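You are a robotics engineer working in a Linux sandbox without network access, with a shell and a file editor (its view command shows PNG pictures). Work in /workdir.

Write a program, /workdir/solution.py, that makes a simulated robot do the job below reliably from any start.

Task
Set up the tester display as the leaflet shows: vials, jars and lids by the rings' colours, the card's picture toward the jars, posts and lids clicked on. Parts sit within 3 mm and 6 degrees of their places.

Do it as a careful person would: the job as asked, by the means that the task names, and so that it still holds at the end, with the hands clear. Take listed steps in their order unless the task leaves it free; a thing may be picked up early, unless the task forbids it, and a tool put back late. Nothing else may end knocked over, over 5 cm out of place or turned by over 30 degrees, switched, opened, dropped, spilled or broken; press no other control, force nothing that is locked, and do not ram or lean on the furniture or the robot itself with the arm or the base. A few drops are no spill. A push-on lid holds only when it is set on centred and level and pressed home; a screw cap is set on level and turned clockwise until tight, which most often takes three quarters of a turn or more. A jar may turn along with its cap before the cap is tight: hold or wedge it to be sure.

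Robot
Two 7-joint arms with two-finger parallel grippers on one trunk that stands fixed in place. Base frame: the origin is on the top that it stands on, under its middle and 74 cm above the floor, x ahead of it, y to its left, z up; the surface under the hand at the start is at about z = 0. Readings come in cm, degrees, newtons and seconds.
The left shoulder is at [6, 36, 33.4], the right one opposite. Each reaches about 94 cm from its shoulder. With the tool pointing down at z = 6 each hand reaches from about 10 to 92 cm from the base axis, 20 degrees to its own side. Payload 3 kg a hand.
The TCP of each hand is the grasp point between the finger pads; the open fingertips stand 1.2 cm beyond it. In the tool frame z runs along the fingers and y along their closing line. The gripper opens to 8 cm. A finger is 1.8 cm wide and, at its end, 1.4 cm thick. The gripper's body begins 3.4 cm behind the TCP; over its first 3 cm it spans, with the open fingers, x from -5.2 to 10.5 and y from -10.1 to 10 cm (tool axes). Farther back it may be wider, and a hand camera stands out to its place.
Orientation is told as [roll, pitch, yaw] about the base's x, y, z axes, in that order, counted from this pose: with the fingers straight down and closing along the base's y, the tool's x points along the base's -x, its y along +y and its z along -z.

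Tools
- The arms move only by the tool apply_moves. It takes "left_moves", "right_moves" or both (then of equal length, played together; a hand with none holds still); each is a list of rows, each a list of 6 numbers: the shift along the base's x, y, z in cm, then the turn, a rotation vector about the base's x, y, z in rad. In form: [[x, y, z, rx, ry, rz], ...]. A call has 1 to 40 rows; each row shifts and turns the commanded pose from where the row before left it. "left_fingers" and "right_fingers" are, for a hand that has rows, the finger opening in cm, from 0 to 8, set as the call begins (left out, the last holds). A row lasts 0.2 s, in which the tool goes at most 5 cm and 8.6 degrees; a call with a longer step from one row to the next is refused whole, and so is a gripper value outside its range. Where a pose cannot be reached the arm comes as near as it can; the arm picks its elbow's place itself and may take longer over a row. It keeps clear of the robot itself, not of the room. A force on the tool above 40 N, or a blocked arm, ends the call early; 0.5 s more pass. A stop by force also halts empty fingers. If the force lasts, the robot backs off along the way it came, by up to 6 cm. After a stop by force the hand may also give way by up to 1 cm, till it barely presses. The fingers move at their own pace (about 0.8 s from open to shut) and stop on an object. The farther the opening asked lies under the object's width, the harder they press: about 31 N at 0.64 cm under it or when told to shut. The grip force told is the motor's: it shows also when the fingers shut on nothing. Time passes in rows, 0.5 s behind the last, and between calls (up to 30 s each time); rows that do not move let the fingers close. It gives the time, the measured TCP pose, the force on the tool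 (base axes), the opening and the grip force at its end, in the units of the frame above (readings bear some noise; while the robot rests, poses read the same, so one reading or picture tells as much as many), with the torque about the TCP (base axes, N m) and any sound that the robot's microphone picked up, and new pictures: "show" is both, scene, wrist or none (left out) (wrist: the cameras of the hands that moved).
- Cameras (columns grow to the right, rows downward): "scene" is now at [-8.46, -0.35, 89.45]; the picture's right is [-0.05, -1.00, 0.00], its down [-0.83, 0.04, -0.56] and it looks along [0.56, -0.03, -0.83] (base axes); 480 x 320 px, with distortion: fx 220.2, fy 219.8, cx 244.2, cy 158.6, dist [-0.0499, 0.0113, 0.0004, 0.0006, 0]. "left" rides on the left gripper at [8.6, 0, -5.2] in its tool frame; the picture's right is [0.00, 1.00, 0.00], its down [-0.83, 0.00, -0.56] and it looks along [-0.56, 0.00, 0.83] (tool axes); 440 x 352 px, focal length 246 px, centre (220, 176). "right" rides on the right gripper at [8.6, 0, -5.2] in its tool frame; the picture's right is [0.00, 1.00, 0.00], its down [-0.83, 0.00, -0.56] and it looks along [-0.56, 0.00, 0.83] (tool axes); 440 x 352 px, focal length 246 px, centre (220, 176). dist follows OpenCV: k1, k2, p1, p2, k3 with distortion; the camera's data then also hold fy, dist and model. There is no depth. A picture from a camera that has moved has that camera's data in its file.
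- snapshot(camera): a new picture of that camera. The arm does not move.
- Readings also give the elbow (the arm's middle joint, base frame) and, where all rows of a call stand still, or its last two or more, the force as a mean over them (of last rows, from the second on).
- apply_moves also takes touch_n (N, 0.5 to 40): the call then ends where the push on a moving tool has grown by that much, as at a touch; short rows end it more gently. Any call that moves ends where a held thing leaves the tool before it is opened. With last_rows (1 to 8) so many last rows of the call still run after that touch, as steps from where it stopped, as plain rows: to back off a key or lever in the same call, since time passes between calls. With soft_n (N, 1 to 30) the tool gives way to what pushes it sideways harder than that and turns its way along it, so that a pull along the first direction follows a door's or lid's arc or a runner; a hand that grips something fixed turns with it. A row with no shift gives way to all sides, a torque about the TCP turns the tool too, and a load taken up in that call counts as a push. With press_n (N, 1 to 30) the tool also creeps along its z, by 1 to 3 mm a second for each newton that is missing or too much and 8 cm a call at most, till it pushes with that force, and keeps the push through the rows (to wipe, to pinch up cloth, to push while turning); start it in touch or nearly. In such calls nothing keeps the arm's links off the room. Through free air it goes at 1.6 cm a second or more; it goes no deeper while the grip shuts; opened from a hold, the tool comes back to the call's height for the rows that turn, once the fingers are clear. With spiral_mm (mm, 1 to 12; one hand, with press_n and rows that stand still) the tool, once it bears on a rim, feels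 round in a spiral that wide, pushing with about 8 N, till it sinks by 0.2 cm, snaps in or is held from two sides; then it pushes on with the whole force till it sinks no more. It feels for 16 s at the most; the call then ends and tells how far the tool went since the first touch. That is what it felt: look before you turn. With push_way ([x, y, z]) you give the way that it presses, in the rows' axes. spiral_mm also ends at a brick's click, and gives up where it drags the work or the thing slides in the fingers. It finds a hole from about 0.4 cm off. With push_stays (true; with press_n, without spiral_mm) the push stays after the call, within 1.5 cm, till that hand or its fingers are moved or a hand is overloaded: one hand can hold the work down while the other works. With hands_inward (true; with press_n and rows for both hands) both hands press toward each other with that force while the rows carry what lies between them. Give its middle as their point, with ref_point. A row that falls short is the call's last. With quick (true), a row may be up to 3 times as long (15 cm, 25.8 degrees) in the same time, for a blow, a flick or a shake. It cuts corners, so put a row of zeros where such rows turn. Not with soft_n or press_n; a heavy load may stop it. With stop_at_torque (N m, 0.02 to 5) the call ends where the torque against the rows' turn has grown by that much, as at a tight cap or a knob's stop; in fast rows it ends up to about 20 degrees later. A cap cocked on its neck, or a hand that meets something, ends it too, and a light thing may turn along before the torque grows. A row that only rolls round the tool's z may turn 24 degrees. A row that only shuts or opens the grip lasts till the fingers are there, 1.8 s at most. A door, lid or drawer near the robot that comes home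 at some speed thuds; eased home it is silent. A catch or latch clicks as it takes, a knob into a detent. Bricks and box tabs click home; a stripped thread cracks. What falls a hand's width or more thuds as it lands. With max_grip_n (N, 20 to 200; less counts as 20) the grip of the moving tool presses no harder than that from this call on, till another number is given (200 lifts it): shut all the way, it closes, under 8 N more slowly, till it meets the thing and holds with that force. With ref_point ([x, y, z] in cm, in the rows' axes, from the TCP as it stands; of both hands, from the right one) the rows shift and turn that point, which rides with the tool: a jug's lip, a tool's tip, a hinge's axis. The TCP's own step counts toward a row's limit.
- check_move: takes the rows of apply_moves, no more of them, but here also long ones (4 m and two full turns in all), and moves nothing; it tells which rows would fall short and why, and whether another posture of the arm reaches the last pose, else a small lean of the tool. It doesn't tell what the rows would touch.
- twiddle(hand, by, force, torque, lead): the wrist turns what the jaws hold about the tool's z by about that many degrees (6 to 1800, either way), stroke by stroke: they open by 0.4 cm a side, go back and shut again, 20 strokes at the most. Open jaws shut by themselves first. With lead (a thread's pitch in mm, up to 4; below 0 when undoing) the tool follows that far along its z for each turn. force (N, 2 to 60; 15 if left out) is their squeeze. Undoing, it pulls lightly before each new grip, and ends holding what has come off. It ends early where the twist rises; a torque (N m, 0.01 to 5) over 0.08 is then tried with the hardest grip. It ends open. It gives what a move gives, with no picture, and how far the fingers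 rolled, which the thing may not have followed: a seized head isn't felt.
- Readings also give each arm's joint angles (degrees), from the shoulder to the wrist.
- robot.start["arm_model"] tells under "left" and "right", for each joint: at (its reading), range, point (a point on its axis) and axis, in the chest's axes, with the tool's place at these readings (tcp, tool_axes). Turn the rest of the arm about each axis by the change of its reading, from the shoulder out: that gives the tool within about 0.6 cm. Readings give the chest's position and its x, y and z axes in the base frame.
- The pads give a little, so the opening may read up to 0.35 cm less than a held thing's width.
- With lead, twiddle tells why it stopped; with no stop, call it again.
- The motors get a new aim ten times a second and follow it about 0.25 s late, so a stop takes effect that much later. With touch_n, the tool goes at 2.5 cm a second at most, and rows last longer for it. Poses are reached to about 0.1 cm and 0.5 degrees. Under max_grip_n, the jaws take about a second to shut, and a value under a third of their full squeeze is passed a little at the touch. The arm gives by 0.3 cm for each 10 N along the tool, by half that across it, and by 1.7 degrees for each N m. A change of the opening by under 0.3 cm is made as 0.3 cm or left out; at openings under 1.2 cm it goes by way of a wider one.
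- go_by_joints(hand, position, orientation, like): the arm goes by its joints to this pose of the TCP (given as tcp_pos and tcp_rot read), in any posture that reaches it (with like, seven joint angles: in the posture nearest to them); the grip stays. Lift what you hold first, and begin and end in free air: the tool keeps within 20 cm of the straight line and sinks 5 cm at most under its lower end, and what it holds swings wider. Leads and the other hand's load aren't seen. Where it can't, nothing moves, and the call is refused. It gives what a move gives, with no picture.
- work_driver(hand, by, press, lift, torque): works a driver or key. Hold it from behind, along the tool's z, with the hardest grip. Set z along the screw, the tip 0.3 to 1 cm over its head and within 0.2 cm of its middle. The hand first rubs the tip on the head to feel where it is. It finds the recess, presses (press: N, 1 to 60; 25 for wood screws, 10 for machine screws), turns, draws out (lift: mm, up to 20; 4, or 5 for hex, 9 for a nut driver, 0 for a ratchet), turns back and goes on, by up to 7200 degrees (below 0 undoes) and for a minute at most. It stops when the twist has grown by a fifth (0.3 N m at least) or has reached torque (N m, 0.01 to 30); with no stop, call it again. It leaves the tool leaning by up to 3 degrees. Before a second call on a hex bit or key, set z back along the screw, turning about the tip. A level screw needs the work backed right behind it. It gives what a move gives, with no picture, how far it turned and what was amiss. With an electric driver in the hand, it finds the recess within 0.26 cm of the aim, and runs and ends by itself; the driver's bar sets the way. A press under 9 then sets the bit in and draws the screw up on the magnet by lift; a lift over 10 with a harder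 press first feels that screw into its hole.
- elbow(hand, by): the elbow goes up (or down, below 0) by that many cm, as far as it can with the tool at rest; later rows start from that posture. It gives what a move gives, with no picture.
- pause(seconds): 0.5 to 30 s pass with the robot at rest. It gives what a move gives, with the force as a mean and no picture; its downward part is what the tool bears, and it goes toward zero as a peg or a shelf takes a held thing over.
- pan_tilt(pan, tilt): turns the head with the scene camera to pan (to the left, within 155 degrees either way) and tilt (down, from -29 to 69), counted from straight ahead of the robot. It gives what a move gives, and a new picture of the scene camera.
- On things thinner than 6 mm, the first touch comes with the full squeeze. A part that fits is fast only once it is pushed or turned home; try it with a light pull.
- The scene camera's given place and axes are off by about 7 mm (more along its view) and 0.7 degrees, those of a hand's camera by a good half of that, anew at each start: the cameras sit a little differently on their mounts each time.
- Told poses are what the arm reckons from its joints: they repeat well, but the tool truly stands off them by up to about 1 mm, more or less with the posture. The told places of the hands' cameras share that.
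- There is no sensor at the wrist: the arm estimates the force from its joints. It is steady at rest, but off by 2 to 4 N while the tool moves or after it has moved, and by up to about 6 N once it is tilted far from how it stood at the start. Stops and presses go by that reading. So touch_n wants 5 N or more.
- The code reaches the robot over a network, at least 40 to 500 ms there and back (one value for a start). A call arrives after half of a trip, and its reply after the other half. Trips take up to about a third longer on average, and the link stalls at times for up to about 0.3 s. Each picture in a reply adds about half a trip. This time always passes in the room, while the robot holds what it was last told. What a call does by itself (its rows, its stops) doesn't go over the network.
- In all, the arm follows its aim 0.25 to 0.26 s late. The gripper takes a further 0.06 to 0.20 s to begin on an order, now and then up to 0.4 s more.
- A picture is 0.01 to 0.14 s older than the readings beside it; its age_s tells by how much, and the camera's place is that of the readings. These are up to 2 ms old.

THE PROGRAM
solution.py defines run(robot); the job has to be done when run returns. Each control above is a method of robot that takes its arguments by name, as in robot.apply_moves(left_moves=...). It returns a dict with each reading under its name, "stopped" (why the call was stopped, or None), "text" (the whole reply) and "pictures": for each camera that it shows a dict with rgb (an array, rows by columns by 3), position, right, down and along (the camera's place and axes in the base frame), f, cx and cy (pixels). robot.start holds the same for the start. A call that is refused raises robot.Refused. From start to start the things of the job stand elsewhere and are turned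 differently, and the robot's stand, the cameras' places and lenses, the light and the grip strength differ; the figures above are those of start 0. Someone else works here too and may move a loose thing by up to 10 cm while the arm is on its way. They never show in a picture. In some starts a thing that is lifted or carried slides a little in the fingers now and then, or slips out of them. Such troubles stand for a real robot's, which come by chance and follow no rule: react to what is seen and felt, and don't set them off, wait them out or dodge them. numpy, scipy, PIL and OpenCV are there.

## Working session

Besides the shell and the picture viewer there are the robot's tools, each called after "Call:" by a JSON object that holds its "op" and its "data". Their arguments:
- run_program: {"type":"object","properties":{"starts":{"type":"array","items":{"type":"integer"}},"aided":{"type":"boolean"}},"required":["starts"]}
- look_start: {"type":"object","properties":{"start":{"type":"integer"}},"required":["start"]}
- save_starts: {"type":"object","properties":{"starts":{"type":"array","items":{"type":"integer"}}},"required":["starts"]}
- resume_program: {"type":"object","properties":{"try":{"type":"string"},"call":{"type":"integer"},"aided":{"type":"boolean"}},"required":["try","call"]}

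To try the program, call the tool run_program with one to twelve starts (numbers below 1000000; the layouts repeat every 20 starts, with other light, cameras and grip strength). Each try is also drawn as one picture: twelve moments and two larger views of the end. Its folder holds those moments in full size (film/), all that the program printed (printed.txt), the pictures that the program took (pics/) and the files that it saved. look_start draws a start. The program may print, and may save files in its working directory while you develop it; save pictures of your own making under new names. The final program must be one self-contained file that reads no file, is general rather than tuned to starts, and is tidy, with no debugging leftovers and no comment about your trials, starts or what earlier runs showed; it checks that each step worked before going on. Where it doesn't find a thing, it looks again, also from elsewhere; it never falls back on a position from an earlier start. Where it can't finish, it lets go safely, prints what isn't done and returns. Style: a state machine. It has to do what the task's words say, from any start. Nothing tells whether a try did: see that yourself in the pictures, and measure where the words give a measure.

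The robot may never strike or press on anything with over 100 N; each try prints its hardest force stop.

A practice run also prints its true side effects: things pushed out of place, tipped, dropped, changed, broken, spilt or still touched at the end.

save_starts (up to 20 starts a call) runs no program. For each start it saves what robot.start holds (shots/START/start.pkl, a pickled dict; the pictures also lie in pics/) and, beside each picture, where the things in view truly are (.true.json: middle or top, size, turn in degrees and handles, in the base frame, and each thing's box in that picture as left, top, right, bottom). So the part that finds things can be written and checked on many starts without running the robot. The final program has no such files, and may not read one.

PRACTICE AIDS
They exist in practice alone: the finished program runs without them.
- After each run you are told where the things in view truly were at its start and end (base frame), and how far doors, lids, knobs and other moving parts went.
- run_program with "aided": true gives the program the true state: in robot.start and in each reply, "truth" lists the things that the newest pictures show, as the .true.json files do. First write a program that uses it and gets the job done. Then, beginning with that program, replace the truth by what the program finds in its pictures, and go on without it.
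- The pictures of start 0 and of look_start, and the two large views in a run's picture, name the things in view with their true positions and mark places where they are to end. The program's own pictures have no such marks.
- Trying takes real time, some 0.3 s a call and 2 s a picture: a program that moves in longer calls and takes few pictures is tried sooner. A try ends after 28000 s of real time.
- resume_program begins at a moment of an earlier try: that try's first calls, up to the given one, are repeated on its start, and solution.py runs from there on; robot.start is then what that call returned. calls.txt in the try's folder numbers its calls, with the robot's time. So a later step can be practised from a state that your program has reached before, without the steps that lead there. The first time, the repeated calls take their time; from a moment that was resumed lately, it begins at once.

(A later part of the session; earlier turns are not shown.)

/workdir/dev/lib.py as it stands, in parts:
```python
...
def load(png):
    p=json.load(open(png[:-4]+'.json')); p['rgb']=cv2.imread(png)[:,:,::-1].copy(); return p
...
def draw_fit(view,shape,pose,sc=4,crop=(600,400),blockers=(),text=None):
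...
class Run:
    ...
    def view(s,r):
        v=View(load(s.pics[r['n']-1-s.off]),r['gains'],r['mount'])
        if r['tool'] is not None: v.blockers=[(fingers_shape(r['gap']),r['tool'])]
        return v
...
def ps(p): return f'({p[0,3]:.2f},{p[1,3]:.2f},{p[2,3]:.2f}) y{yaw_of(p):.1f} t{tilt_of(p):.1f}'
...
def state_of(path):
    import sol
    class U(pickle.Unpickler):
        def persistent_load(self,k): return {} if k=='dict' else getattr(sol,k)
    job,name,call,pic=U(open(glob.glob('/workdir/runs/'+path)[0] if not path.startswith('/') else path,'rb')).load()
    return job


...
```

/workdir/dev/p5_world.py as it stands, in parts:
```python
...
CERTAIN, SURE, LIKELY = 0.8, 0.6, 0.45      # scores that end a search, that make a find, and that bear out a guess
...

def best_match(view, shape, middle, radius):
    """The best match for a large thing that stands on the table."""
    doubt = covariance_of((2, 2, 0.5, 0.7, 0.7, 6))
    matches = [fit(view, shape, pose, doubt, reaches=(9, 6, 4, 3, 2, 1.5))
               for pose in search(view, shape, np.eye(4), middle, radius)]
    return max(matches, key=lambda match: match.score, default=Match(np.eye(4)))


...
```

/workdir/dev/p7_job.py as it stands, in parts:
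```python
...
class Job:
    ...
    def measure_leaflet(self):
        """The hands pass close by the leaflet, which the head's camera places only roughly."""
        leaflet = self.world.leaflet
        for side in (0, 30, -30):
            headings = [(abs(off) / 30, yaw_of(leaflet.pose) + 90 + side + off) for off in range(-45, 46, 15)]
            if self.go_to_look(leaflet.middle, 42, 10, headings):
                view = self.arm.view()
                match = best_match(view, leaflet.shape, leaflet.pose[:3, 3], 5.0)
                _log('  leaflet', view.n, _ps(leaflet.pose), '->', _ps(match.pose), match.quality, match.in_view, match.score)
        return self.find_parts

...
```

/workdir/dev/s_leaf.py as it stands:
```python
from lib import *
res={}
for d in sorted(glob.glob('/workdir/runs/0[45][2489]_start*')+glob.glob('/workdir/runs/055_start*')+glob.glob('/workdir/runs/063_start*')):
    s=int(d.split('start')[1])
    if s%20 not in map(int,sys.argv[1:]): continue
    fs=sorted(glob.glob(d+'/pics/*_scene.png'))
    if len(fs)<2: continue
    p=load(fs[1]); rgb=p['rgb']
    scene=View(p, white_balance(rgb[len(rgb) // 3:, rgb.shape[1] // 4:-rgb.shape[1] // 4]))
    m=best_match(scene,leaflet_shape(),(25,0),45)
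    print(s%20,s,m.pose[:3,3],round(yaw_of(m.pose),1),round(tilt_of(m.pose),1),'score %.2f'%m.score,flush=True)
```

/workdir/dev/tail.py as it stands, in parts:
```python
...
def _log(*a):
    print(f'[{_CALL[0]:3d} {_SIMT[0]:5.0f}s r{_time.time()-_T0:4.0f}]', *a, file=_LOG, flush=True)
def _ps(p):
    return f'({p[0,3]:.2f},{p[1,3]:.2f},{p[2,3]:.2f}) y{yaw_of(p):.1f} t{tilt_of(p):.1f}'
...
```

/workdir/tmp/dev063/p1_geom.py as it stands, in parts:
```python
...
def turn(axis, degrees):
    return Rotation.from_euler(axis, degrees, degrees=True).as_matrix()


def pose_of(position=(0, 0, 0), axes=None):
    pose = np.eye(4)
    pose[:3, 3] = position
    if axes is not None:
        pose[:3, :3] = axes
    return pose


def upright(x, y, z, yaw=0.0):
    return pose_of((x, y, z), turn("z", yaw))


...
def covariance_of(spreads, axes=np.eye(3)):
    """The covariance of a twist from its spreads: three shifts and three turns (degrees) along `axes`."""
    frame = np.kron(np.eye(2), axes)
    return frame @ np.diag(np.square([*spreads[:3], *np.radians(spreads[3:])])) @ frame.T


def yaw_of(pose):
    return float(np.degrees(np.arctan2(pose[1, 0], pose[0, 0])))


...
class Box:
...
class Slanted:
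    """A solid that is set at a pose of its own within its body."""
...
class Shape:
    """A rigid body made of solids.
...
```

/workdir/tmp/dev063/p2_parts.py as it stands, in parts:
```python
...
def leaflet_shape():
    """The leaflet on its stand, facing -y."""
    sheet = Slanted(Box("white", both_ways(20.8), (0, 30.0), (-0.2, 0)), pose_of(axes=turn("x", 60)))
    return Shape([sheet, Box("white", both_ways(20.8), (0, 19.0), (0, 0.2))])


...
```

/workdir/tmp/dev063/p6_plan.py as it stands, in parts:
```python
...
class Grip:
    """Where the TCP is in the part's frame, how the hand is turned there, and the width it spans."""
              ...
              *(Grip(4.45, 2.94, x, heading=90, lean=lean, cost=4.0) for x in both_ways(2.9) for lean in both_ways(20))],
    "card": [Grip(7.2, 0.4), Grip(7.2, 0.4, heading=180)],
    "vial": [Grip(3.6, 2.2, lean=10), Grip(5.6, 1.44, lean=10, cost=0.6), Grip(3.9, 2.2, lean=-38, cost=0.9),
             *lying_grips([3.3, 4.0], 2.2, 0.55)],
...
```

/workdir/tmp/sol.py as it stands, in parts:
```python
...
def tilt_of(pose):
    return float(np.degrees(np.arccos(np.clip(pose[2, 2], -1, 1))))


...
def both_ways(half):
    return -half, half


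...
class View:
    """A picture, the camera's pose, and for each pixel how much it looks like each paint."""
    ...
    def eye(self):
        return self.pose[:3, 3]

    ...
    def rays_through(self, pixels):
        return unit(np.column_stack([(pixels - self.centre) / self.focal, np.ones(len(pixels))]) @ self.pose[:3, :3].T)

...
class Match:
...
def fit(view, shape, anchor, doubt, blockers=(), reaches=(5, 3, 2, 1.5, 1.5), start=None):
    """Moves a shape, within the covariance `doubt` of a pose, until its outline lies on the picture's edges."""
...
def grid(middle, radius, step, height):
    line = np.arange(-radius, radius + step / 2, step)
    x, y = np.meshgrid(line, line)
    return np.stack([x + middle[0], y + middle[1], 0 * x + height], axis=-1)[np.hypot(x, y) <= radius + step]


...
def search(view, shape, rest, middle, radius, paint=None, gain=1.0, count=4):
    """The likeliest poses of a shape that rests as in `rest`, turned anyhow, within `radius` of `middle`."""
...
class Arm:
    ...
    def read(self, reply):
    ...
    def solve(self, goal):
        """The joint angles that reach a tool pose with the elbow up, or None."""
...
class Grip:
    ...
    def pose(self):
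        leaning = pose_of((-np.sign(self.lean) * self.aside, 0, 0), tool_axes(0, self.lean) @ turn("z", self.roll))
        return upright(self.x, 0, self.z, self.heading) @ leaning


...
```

View /workdir/tmp/lf2.png

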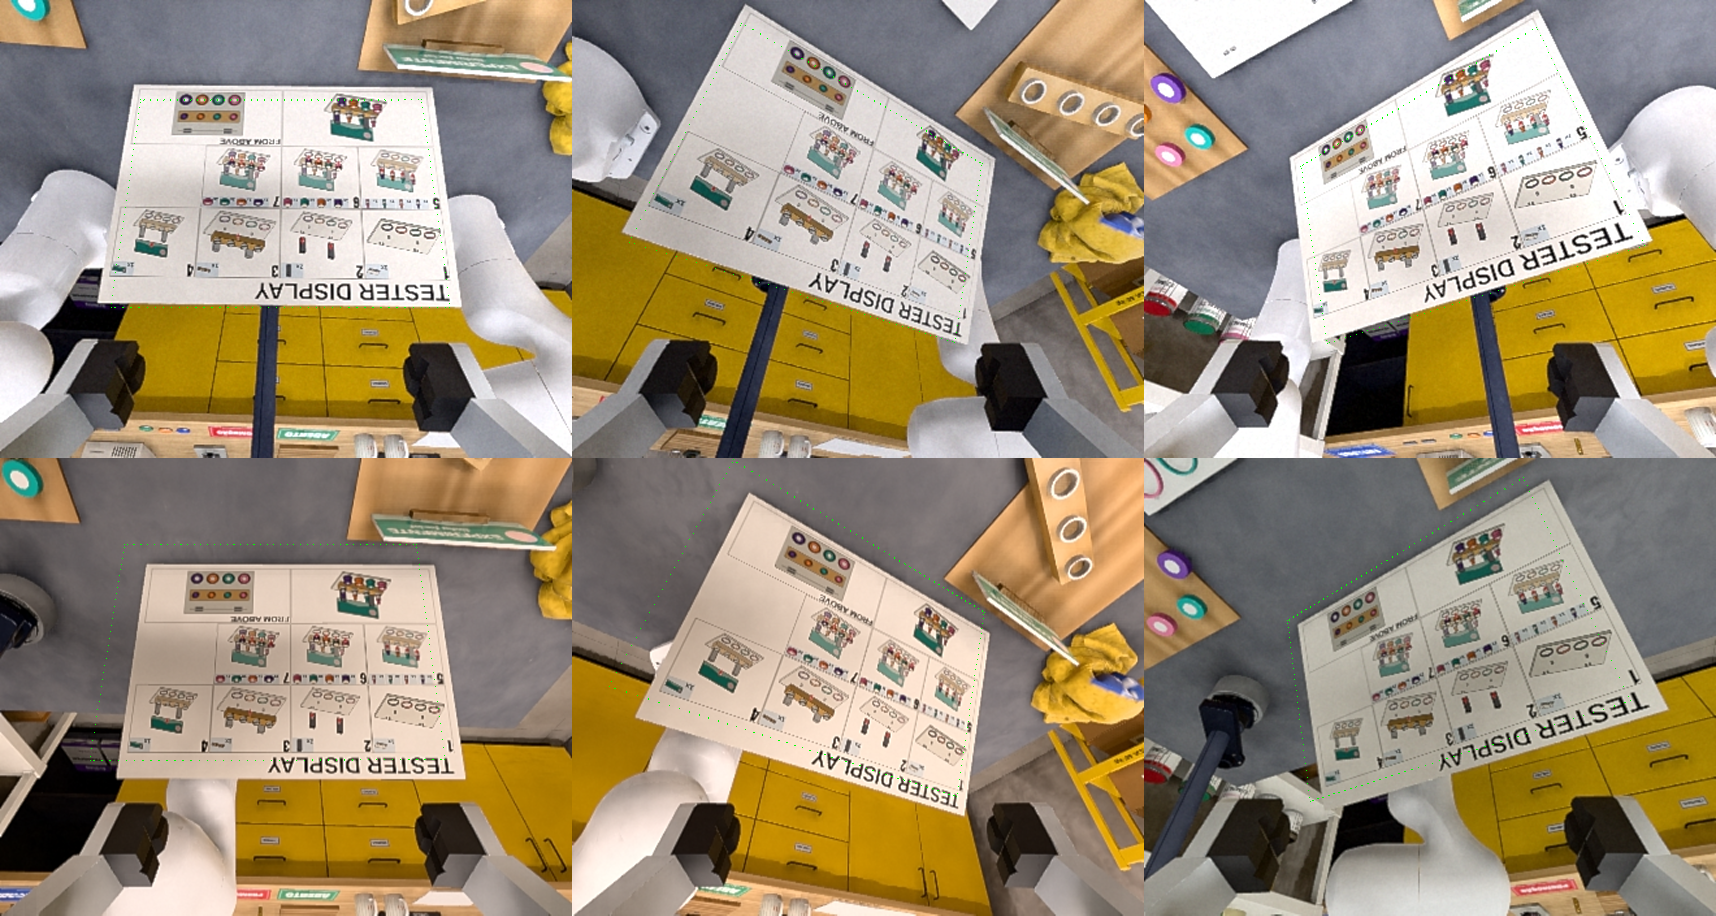

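```bash
cd /workdir/dev; cat > s_lf3.py <<'E'
from lib import *
# corner pixels in the montage (scale 1.3, tile 572x458): foot-left, foot-right, top-right, top-left
C={149:[[(135,85),(437,88),(461,306),(98,302)],[(745,5),(995,157),(969,344),(623,231)],[(1290,158),(1537,11),(1651,241),(1318,341)]],
   158:[[(146,565),(438,564),(467,779),(117,778)],[(750,493),(989,631),(964,817),(636,717)],[(1297,625),(1549,482),(1664,708),(1324,803)]]}
for row,s in enumerate((149,158)):
    d=f'/workdir/runs/065_start{s}'
    fs=[f for f in sorted(glob.glob(d+'/pics/*.png')) if 'scene' not in f][-3:]
    R=Run(d)
    job=state_of(d+'/state_0047.pkl')
    mounts={a.name:a.mount for a in job.arms}
    V=[View(load(f),np.ones(3),mounts[f.split('_')[-1][:-4]]) for f in fs]
    P=[]
    for k in range(4):
        A=np.zeros((3,3));b=np.zeros(3);rs=[]
        for i,v in enumerate(V):
            px=(np.array(C[s][i][k])-[572*i,458*row]+.5)/1.3-.5
            r=v.rays_through(px[None])[0]; M=np.eye(3)-np.outer(r,r); A+=M;b+=M@v.eye; rs.append((M,v.eye))
        p=np.linalg.solve(A,b); P.append(p); print(s,k,p,[round(float(np.linalg.norm(M@(p-e))),2) for M,e in rs])
    P=np.array(P); print('width',np.linalg.norm(P[0]-P[1]),np.linalg.norm(P[2]-P[3]),'length',np.linalg.norm(P[0]-P[3]),np.linalg.norm(P[1]-P[2]))
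    u=(P[2]+P[3]-P[0]-P[1])/2; print('slope',np.degrees(np.arcsin(u[2]/np.linalg.norm(u))),'foot',(P[0]+P[1])/2,'top',(P[2]+P[3])/2,'mid',P.mean(0))
E
python3 s_lf3.py; sed -n 1,253p p1_geom.py | grep -n "class Slanted" -A28
```

```text
149 0 [28.63 20.72  0.63] [0.09, 0.04, 0.07]
149 1 [ 31.39 -21.2    0.9 ] [0.54, 0.38, 0.28]
149 2 [ 16.74 -21.81  26.88] [0.08, 0.09, 0.13]
149 3 [12.56 20.23 25.77] [0.28, 0.18, 0.19]
width 42.01522682687988 42.268332153857656 length 29.836103972950426 29.825810887991896
slope 58.9812817507105 foot [30.01 -0.24  0.77] top [14.65 -0.79 26.32] mid [22.33 -0.52 13.55]
176:class Slanted:
177-    """A solid that is set at a pose of its own within its body."""
178-
179-    def __init__(self, solid, pose):
180-        self.solid, self.pose, self.back, self.paint = solid, pose, inverse(pose), solid.paint
181-
182-    def hit(self, eye, rays):
183-        return self.solid.hit(apply(self.back, eye), rays @ self.pose[:3, :3])
184-
185-    def distance(self, points):
186-        return self.solid.distance(apply(self.back, points))
187-
188-    def edges(self, eye, spacing):
189-        points, tangents = self.solid.edges(apply(self.back, eye), spacing)
190-        return apply(self.pose, points), tangents @ self.pose[:3, :3].T
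191-
192-
193-def spread(half, spacing):
194-    count = max(1, int(round(2 * half / spacing)))
195-    return ((np.arange(count) + 0.5) / count * 2 - 1) * half
196-
197-
198-class Shape:
199-    """A rigid body made of solids.
200-
201-    `symmetry` is the turn about z that maps it onto itself (0: any).
202-    """
203-
204-    def __init__(self, solids, symmetry=360):Traceback (most recent call last):
  File "/workdir/dev/s_lf3.py", line 9, in <module>
    job=state_of(d+'/state_0047.pkl')
  File "/workdir/dev/lib.py", line 85, in state_of
    job,name,call,pic=U(open(glob.glob('/workdir/runs/'+path)[0] if not path.startswith('/') else path,'rb')).load()
                        ~~~~^^^^^^^^^^^^^^^^^^^^^^^^^^^^^^^^^^^^^^^^^^^^^^^^^^^^^^^^^^^^^^^^^^^^^^^^^^^^^^^^
FileNotFoundError: [Errno 2] No such file or directory: '/workdir/runs/065_start158/state_0047.pkl'
```

```bash
cd /workdir/dev; cat > s_lf4.py <<'E'
from lib import *
sheet = Slanted(Box("white", both_ways(21.0), (0, 29.8), (-0.2, 0)), pose_of((0,0,0.5),turn("x", 60)))
S=Shape([sheet, Box("white", both_ways(20.8), (0.5, 19.0), (0, 0.2))])
ims=[]
for s in (149,158,139,145,136,101):
    d=f'/workdir/runs/065_start{s}'
    fs=[f for f in sorted(glob.glob(d+'/pics/*.png')) if 'scene' not in f][-3:]
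    job=state_of(sorted(glob.glob(d+'/state_*.pkl'))[-1])
    arms={a.name:a for a in job.arms}
    P=job.world.leaflet.pose
    print(s,ps(P))
    for f in fs:
        a=arms[f.split('_')[-1][:-4]]
        v=View(load(f),a.gains,a.mount)
        t=time.time()
        start=upright(*P[:2,3],0,yaw_of(P))
        m=fit(v,S,start,covariance_of((2,2,0.5,0.7,0.7,4)),reaches=(14,10,7,5,3,2,1.5))
        print('   ',ps(m.pose),'q %.2f v %.2f s %.2f'%(m.quality,m.in_view,m.score),round(time.time()-t,2))
        if s in(149,101): ims.append(draw_fit(v,S,m.pose,1.3,None))
cv2.imwrite('/workdir/tmp/lf2.png',np.vstack([np.hstack(ims[:3]),np.hstack(ims[3:])]))
E
python3 s_lf4.py; sed -n 196,253p p1_geom.py
```

```text
149 (29.92,-0.48,2.00) y94.0 t0.2
    (30.12,-0.15,0.43) y93.7 t0.6 q 0.97 v 1.00 s 0.97 0.03
    (30.14,-0.15,0.45) y93.5 t0.5 q 0.97 v 1.00 s 0.97 0.03
    (30.10,-0.18,0.44) y93.6 t0.5 q 0.94 v 1.00 s 0.94 0.03
158 (37.56,-21.88,1.50) y138.8 t0.5
    (35.47,-22.52,0.49) y145.3 t4.0 q 0.72 v 1.00 s 0.72 0.03
    (36.53,-23.59,0.44) y138.2 t0.5 q 0.96 v 1.00 s 0.96 0.03
    (36.69,-21.27,1.21) y146.1 t3.3 q 0.43 v 0.97 s 0.43 0.03
139 (29.23,-9.42,0.84) y92.1 t0.6
    (29.34,-8.18,0.45) y92.7 t0.6 q 0.97 v 1.00 s 0.97 0.03
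    (29.34,-8.19,0.42) y92.6 t0.6 q 0.99 v 1.00 s 0.99 0.03
    (29.35,-8.26,0.48) y92.7 t0.7 q 0.90 v 1.00 s 0.90 0.03
145 (27.84,1.43,2.55) y92.6 t0.3
    (28.87,1.86,0.49) y93.5 t0.7 q 0.93 v 1.00 s 0.93 0.03
    (28.86,1.88,0.49) y93.4 t0.6 q 0.98 v 1.00 s 0.98 0.03
    (28.85,1.86,0.50) y93.5 t0.9 q 0.91 v 1.00 s 0.91 0.03
136 (26.63,-1.29,1.22) y88.2 t0.6
    (29.08,-0.95,0.46) y87.9 t0.6 q 0.94 v 1.00 s 0.94 0.03
    (29.08,-0.96,0.48) y87.7 t0.5 q 0.98 v 0.97 s 0.98 0.03
    (29.06,-0.99,0.47) y87.9 t0.6 q 0.92 v 0.98 s 0.92 0.03
101 (30.00,-1.53,2.80) y94.1 t0.6
    (29.80,-1.96,0.49) y93.6 t0.5 q 0.96 v 1.00 s 0.96 0.03
    (29.80,-1.93,0.52) y93.5 t0.5 q 0.99 v 1.00 s 0.99 0.03
    (29.78,-1.96,0.47) y93.7 t0.6 q 0.89 v 1.00 s 0.89 0.03


class Shape:
    """A rigid body made of solids.

    `symmetry` is the turn about z that maps it onto itself (0: any).
    """

    def __init__(self, solids, symmetry=360):
        self.solids, self.symmetry = solids, symmetry
        self.skin = self.edges(np.array([50.0, 0, 0]), 0.5)[0]
        self.middle = (self.skin.min(axis=0) + self.skin.max(axis=0)) / 2
        self.half = self.skin.max(axis=0) - self.middle
        self.radius = np.linalg.norm(self.half)
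        self.templates = {}

    @cached_property
    def core(self):
        """The first solid alone: the one on which other things rest."""
        return Shape(self.solids[:1], min(self.symmetry, 180))

    def edges(self, eye, spacing):
        points, tangents = zip(*(solid.edges(eye, spacing) for solid in self.solids))
        return np.vstack(points), np.vstack(tangents)

    def cast(self, eye, rays):
        """Per ray: how far the body is, which solid is met (-1: none), and the axis of the face met."""
        reach, face = np.array([solid.hit(eye, rays) for solid in self.solids]).transpose(1, 0, 2)
        index, each = reach.argmin(axis=0), np.arange(len(rays))
        return reach[index, each], np.where(np.isfinite(reach[index, each]), index, -1), face[index, each]

    def distance(self, points):
        return min(solid.distance(points).min() for solid in self.solids)

    def nearest_alike(self, pose, other):
        """Of the poses that look just like `pose`, the one that is nearest to `other`."""
        axes = pose[:3, :3].T @ other[:3, :3]
        spin = np.degrees(np.arctan2(axes[1, 0] - axes[0, 1], axes[0, 0] + axes[1, 1]))
        return pose @ upright(0, 0, 0, spin - wrap(spin, self.symmetry) if self.symmetry else spin)

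    def separation(self, pose, other):
        """How far any point of the body moves at most between two poses."""
        moves = apply(self.nearest_alike(pose, other), self.skin) - apply(other, self.skin)
        return np.linalg.norm(moves, axis=1).max()


def gap_between(shape, pose, other, other_pose, enough=4.0):
    """The clearance between two bodies, exact only where it is less than `enough`."""
    gap = enough
    for first, second, relative in ((shape, other, inverse(other_pose) @ pose),
                                    (other, shape, inverse(pose) @ other_pose)):
        if np.linalg.norm(apply(relative, first.middle) - second.middle) > first.radius + second.radius + enough:
            break
        points = apply(relative, first.skin)
        points = points[np.all(np.abs(points - second.middle) < second.half + enough, axis=1)]
        if len(points):
            gap = min(gap, second.distance(points))
    return gap
```

View /workdir/tmp/lf2.png

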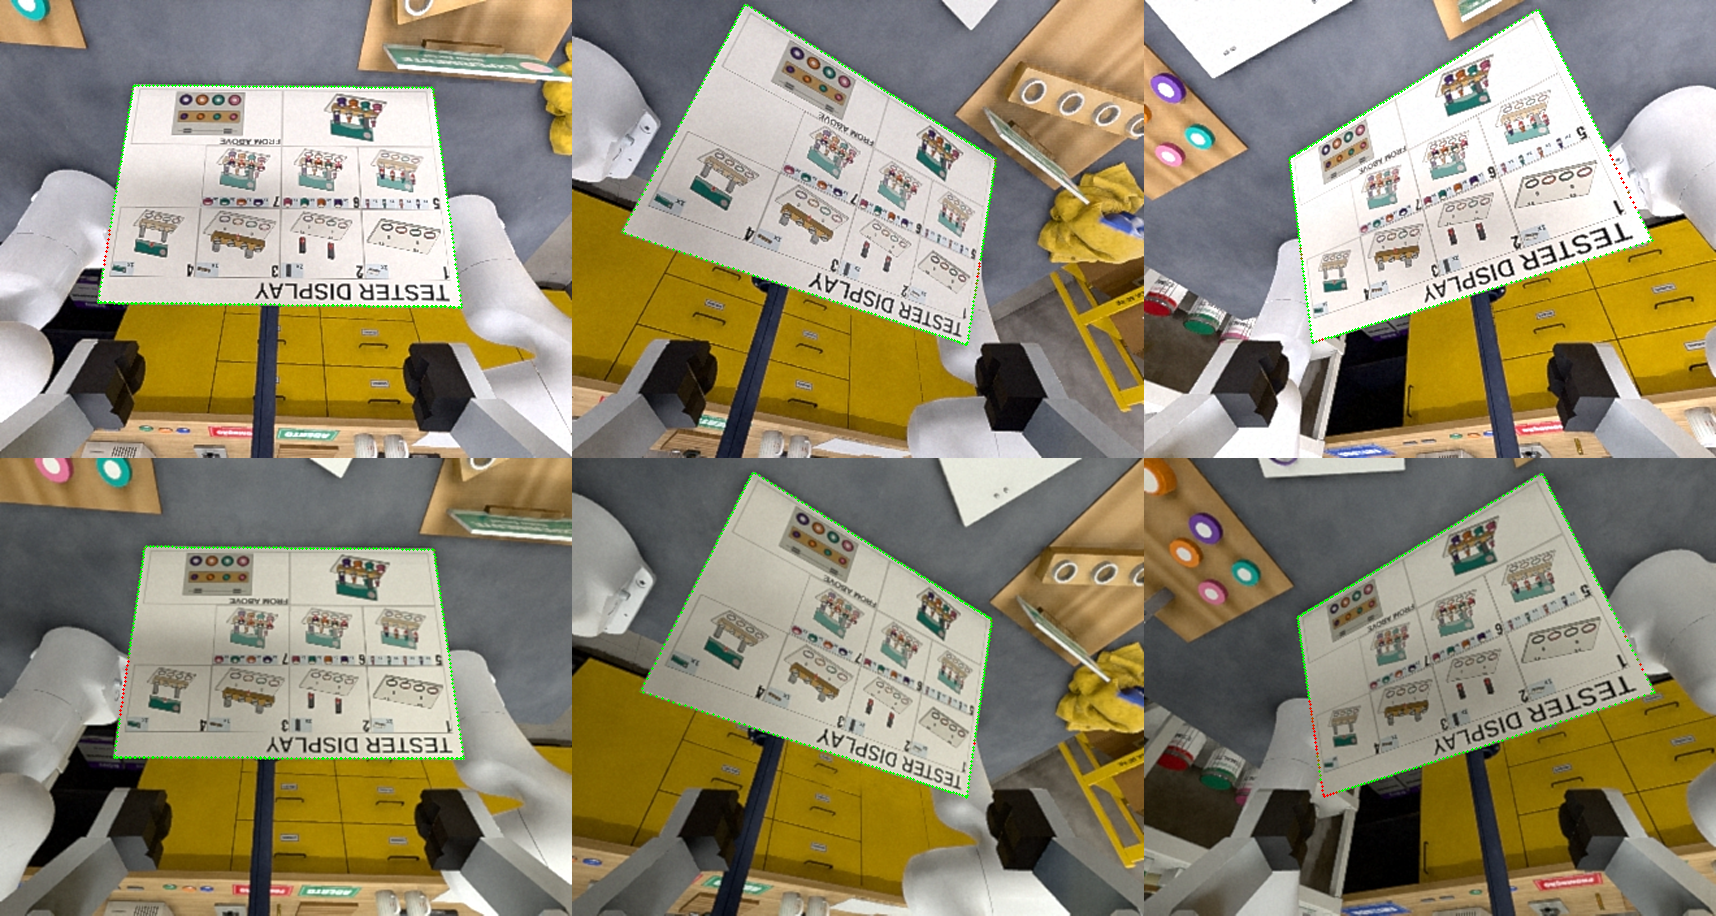

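```bash
cd /workdir/dev; cat > s_lf4.py <<'E'
from lib import *
for ang,z0,L in ((60,1.0,29.8),(59.4,1.0,29.8),(60.6,1.0,29.8),(60,0.9,30.0),(60,0.8,30.0)):
  sheet = Slanted(Box("white", both_ways(21.0), (0, L), (-0.2, 0)), pose_of((0,0,z0),turn("x", ang)))
  S=Shape([sheet, Box("white", both_ways(20.8), (0.5, 19.0), (0, 0.2))])
  out=[]
  for s in (149,158,139,145,136,101):
    d=f'/workdir/runs/065_start{s}'
    fs=[f for f in sorted(glob.glob(d+'/pics/*.png')) if 'scene' not in f][-3:]
    job=state_of(sorted(glob.glob(d+'/state_*.pkl'))[-1])
    arms={a.name:a for a in job.arms}
    P=job.world.leaflet.pose
    for f in fs:
        a=arms[f.split('_')[-1][:-4]]
        v=View(load(f),a.gains,a.mount)
        ms=[fit(v,S,upright(x,y,0,yaw_of(P)),covariance_of((2,2,0.3,0.5,0.5,3)),reaches=(12,8,5,3,2,1.5)) for x,y,_ in grid(P[:2,3],2.0,2.0,0)]
        m=max(ms,key=lambda m:m.score)
        out.append((m.pose[2,3],tilt_of(m.pose),m.score,np.mean([x.score>0.85 for x in ms])))
  out=np.array(out); print(ang,z0,L,out.mean(0),out.min(0))
E
python3 s_lf4.py
```

```text
60 1.0 29.8 [-0.03  0.59  0.95  0.57] [-0.08  0.45  0.89  0.11]
59.4 1.0 29.8 [-0.03  0.16  0.95  0.59] [-0.07  0.05  0.88  0.11]
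60.6 1.0 29.8 [-0.03  1.11  0.95  0.56] [-0.08  1.01  0.88  0.11]
60 0.9 30.0 [-0.19  0.14  0.95  0.59] [-0.24  0.05  0.88  0.11]
60 0.8 30.0 [-0.09  0.13  0.95  0.6 ] [-0.14  0.05  0.88  0.22]
```

```bash
cd /workdir/dev; python3 - <<'E'
import re
def sub(f,a,b):
    s=open(f).read(); assert s.count(a)==1,(f,a,s.count(a)); open(f,'w').write(s.replace(a,b))
sub('p2_parts.py','''    sheet = Slanted(Box("white", both_ways(20.8), (0, 30.0), (-0.2, 0)), pose_of(axes=turn("x", 60)))
    return Shape([sheet, Box("white", both_ways(20.8), (0, 19.0), (0, 0.2))])''',
'''    sheet = Slanted(Box("white", both_ways(21.0), (0, 30.0), (-0.2, 0)), pose_of((0, 0, 0.7), turn("x", 60)))
    return Shape([sheet, Box("white", both_ways(20.8), (0.5, 19.0), (0, 0.2))])''')
sub('p5_world.py','''def best_match(view, shape, middle, radius):
    """The best match for a large thing that stands on the table."""
    doubt = covariance_of((2, 2, 0.5, 0.7, 0.7, 6))
    matches = [fit(view, shape, pose, doubt, reaches=(9, 6, 4, 3, 2, 1.5))
               for pose in search(view, shape, np.eye(4), middle, radius)]
    return max(matches, key=lambda match: match.score, default=Match(np.eye(4)))
''','''def best_of(view, shape, guesses):
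    """The best match for a large thing that stands on the table, near one of these poses."""
    doubt = covariance_of((2, 2, 0.5, 0.7, 0.7, 6))
    matches = [fit(view, shape, pose, doubt, reaches=(9, 6, 4, 3, 2, 1.5)) for pose in guesses]
    return max(matches, key=lambda match: match.score, default=Match(np.eye(4)))


def best_match(view, shape, middle, radius):
    """As `best_of`, anywhere in a region."""
    return best_of(view, shape, search(view, shape, np.eye(4), middle, radius))
''')
sub('p7_job.py','''        leaflet = self.world.leaflet
        for side in (0, 30, -30):
''','''        leaflet = self.world.leaflet
        guesses = [upright(*spot, yaw_of(leaflet.pose)) for spot in grid(leaflet.pose[:2, 3], 3.0, 1.5, 0)]
        for side in (0, 30, -30):
''')
sub('p7_job.py','''                view = self.arm.view()
                match = best_match(view, leaflet.shape, leaflet.pose[:3, 3], 5.0)
                _log('  leaflet', view.n, _ps(leaflet.pose), '->', _ps(match.pose), match.quality, match.in_view, match.score)
''','''                match = best_of(self.arm.view(), leaflet.shape, guesses)
                if match.score > CERTAIN:
                    leaflet.pose = match.pose
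                    break
''')
sub('p6_plan.py','''    "card": [Grip(7.2, 0.4), Grip(7.2, 0.4, heading=180)],
''','''    "card": [Grip(7.2, 0.4, x, heading, cost=abs(x) / 2) for x in (0, -4.0, 4.0) for heading in (0, 180)],
''')
E
cat > s_lf4.py <<'E'
from lib import *
S=leaflet_shape()
for s in (149,158,139,145,136,101):
    d=f'/workdir/runs/065_start{s}'
    fs=[f for f in sorted(glob.glob(d+'/pics/*.png')) if 'scene' not in f][-3:]
    job=state_of(sorted(glob.glob(d+'/state_*.pkl'))[-1])
    arms={a.name:a for a in job.arms}
    P=job.world.leaflet.pose
    for f in fs:
        a=arms[f.split('_')[-1][:-4]]
        v=View(load(f),a.gains,a.mount); t=time.time()
        m=best_of(v,S,[upright(*spot, yaw_of(P)) for spot in grid(P[:2, 3], 3.0, 1.5, 0)])
        print(s,ps(m.pose),'%.2f'%m.score,round(time.time()-t,1))
E
python3 s_lf4.py; python3 s_leaf.py $(seq 0 19) | sort -n | awk '{print}' | head -120
```

```text
149 (30.04,-0.15,-0.04) y93.6 t0.1 0.98 0.6
149 (30.07,-0.14,-0.01) y93.5 t0.1 0.98 0.6
149 (30.04,-0.19,-0.02) y93.5 t0.0 0.95 0.6
158 (36.48,-23.66,-0.03) y138.4 t0.2 0.96 0.6
158 (36.46,-23.64,-0.04) y138.3 t0.1 0.96 0.6
158 (36.51,-23.41,0.04) y138.2 t0.3 0.94 0.6
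139 (29.24,-8.20,-0.03) y92.7 t0.2 0.98 0.6
139 (29.26,-8.18,-0.04) y92.7 t0.2 0.99 0.6
139 (29.29,-8.26,0.03) y92.7 t0.1 0.91 0.6
145 (28.78,1.84,0.03) y93.4 t0.2 0.92 0.6
145 (28.79,1.88,0.04) y93.4 t0.1 0.98 0.6
145 (28.79,1.85,0.07) y93.5 t0.3 0.91 0.6
136 (29.00,-0.94,-0.00) y87.8 t0.1 0.94 0.6
136 (29.03,-0.95,0.03) y87.8 t0.1 0.98 0.6
136 (29.00,-0.99,0.03) y87.8 t0.1 0.93 0.6
101 (29.71,-1.96,0.02) y93.6 t0.1 0.96 0.6
101 (29.74,-1.93,0.07) y93.6 t0.1 1.00 0.6
101 (29.71,-1.97,0.03) y93.6 t0.1 0.88 0.6
0 100 [28.29 -0.67  2.02] 90.5 0.6 score 0.94
0 120 [30.19  1.98  0.91] 90.8 1.0 score 0.95
0 140 [28.42 -0.72  0.58] 90.7 0.1 score 0.95
1 101 [30.02 -1.56  2.49] 94.1 0.8 score 0.96
1 121 [30.09 -2.3   0.68] 93.6 0.7 score 0.96
1 141 [29.34 -2.02  1.42] 94.0 0.9 score 0.96
2 102 [27.65  6.66  0.54] 85.4 0.4 score 0.97
2 122 [30.12  6.71  0.02] 85.3 0.4 score 0.96
2 142 [29.51  8.77  1.62] 85.1 1.2 score 0.94
3 103 [31.   -5.98  0.93] 88.0 1.0 score 0.93
3 123 [30.89 -5.88  1.7 ] 87.5 0.7 score 0.95
3 143 [28.38 -5.85  0.91] 87.5 0.5 score 0.97
3 143 [28.38 -5.85  0.91] 87.5 0.5 score 0.97
3 143 [28.38 -5.85  0.92] 87.5 0.5 score 0.96
4 104 [27.49  2.81 -0.11] 94.8 0.2 score 0.98
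4 124 [29.63  3.52 -0.52] 94.0 0.6 score 0.96
4 144 [29.61  3.04  0.74] 93.9 0.9 score 0.96
5 105 [27.93  0.37 -0.04] 92.6 0.3 score 0.97
5 125 [29.44  2.21  1.99] 93.0 1.0 score 0.93
5 145 [27.85  1.43  2.31] 92.7 0.4 score 0.97
6 106 [29.84  7.35  1.14] 87.9 1.0 score 0.96
6 126 [28.89  8.09  1.52] 88.4 0.6 score 0.95
6 146 [29.89  8.96  0.8 ] 88.1 0.7 score 0.97
7 107 [28.26  4.06  0.86] 85.1 1.0 score 0.94
7 127 [29.72  4.96  1.39] 85.6 1.1 score 0.96
7 147 [27.25  5.35 -0.82] 85.5 0.3 score 0.94
8 108 [28.32  5.82 -0.17] 93.9 0.1 score 0.97
8 128 [29.07  5.53  1.38] 94.2 0.7 score 0.98
8 148 [28.98  6.69  0.58] 94.0 0.5 score 0.97
9 109 [28.63 -0.59  0.57] 93.9 0.1 score 0.96
9 129 [30.44 -0.49  0.05] 94.1 0.3 score 0.96
9 149 [29.96 -0.5   1.62] 94.0 0.3 score 0.96
10 110 [27.42 -3.27  0.68] 87.7 0.4 score 0.94
10 130 [27.39 -4.06  1.09] 87.6 0.4 score 0.96
10 150 [29.54 -2.71 -0.19] 88.7 0.5 score 0.95
11 111 [31.79  5.05  1.47] 91.4 1.4 score 0.97
11 131 [31.15  6.53  0.86] 90.9 0.7 score 0.98
11 151 [30.15  6.45  0.89] 92.6 0.2 score 0.98
12 112 [30.67  2.81  0.8 ] 89.9 0.8 score 0.97
12 132 [30.33  2.94  0.6 ] 89.6 0.8 score 0.98
12 152 [28.83  2.14  0.3 ] 89.5 0.2 score 0.97
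13 113 [30.68 -2.19  0.95] 91.8 1.1 score 0.97
13 133 [29.52  0.76  1.1 ] 92.5 0.5 score 0.98
13 153 [31.72 -0.64  0.77] 92.3 1.0 score 0.96
14 114 [27.59  0.44  0.79] 94.9 0.1 score 0.94
14 134 [27.35  1.67  1.32] 95.4 0.3 score 0.95
14 154 [29.29  0.57  0.98] 95.2 0.7 score 0.95
15 115 [29.26  4.13  1.01] 88.1 0.5 score 0.96
15 135 [28.82  4.33  1.15] 87.5 0.7 score 0.96
15 155 [28.72  6.58  1.18] 89.0 0.7 score 0.97
16 116 [28.79 -1.38  0.33] 87.8 0.5 score 0.98
16 136 [26.66 -1.29  0.86] 88.4 0.1 score 0.96
16 156 [29.59  0.34  0.41] 87.7 0.8 score 0.95
17 117 [ 28.93 -10.01  -0.15] 88.6 0.4 score 0.95
17 137 [27.88 -8.    1.41] 88.3 0.1 score 0.94
17 157 [27.22 -7.42  1.06] 88.9 0.7 score 0.94
18 118 [ 35.56 -25.79   0.66] 137.3 0.5 score 0.96
18 138 [ 37.58 -24.     1.32] 138.7 0.0 score 0.96
18 158 [ 37.67 -22.01   0.87] 138.7 0.4 score 0.87
19 119 [28.12 -9.19  2.45] 92.7 0.7 score 0.90
19 139 [29.28 -9.49  0.39] 92.2 0.8 score 0.92
19 159 [29.81 -8.07  1.69] 92.3 1.2 score 0.91
```

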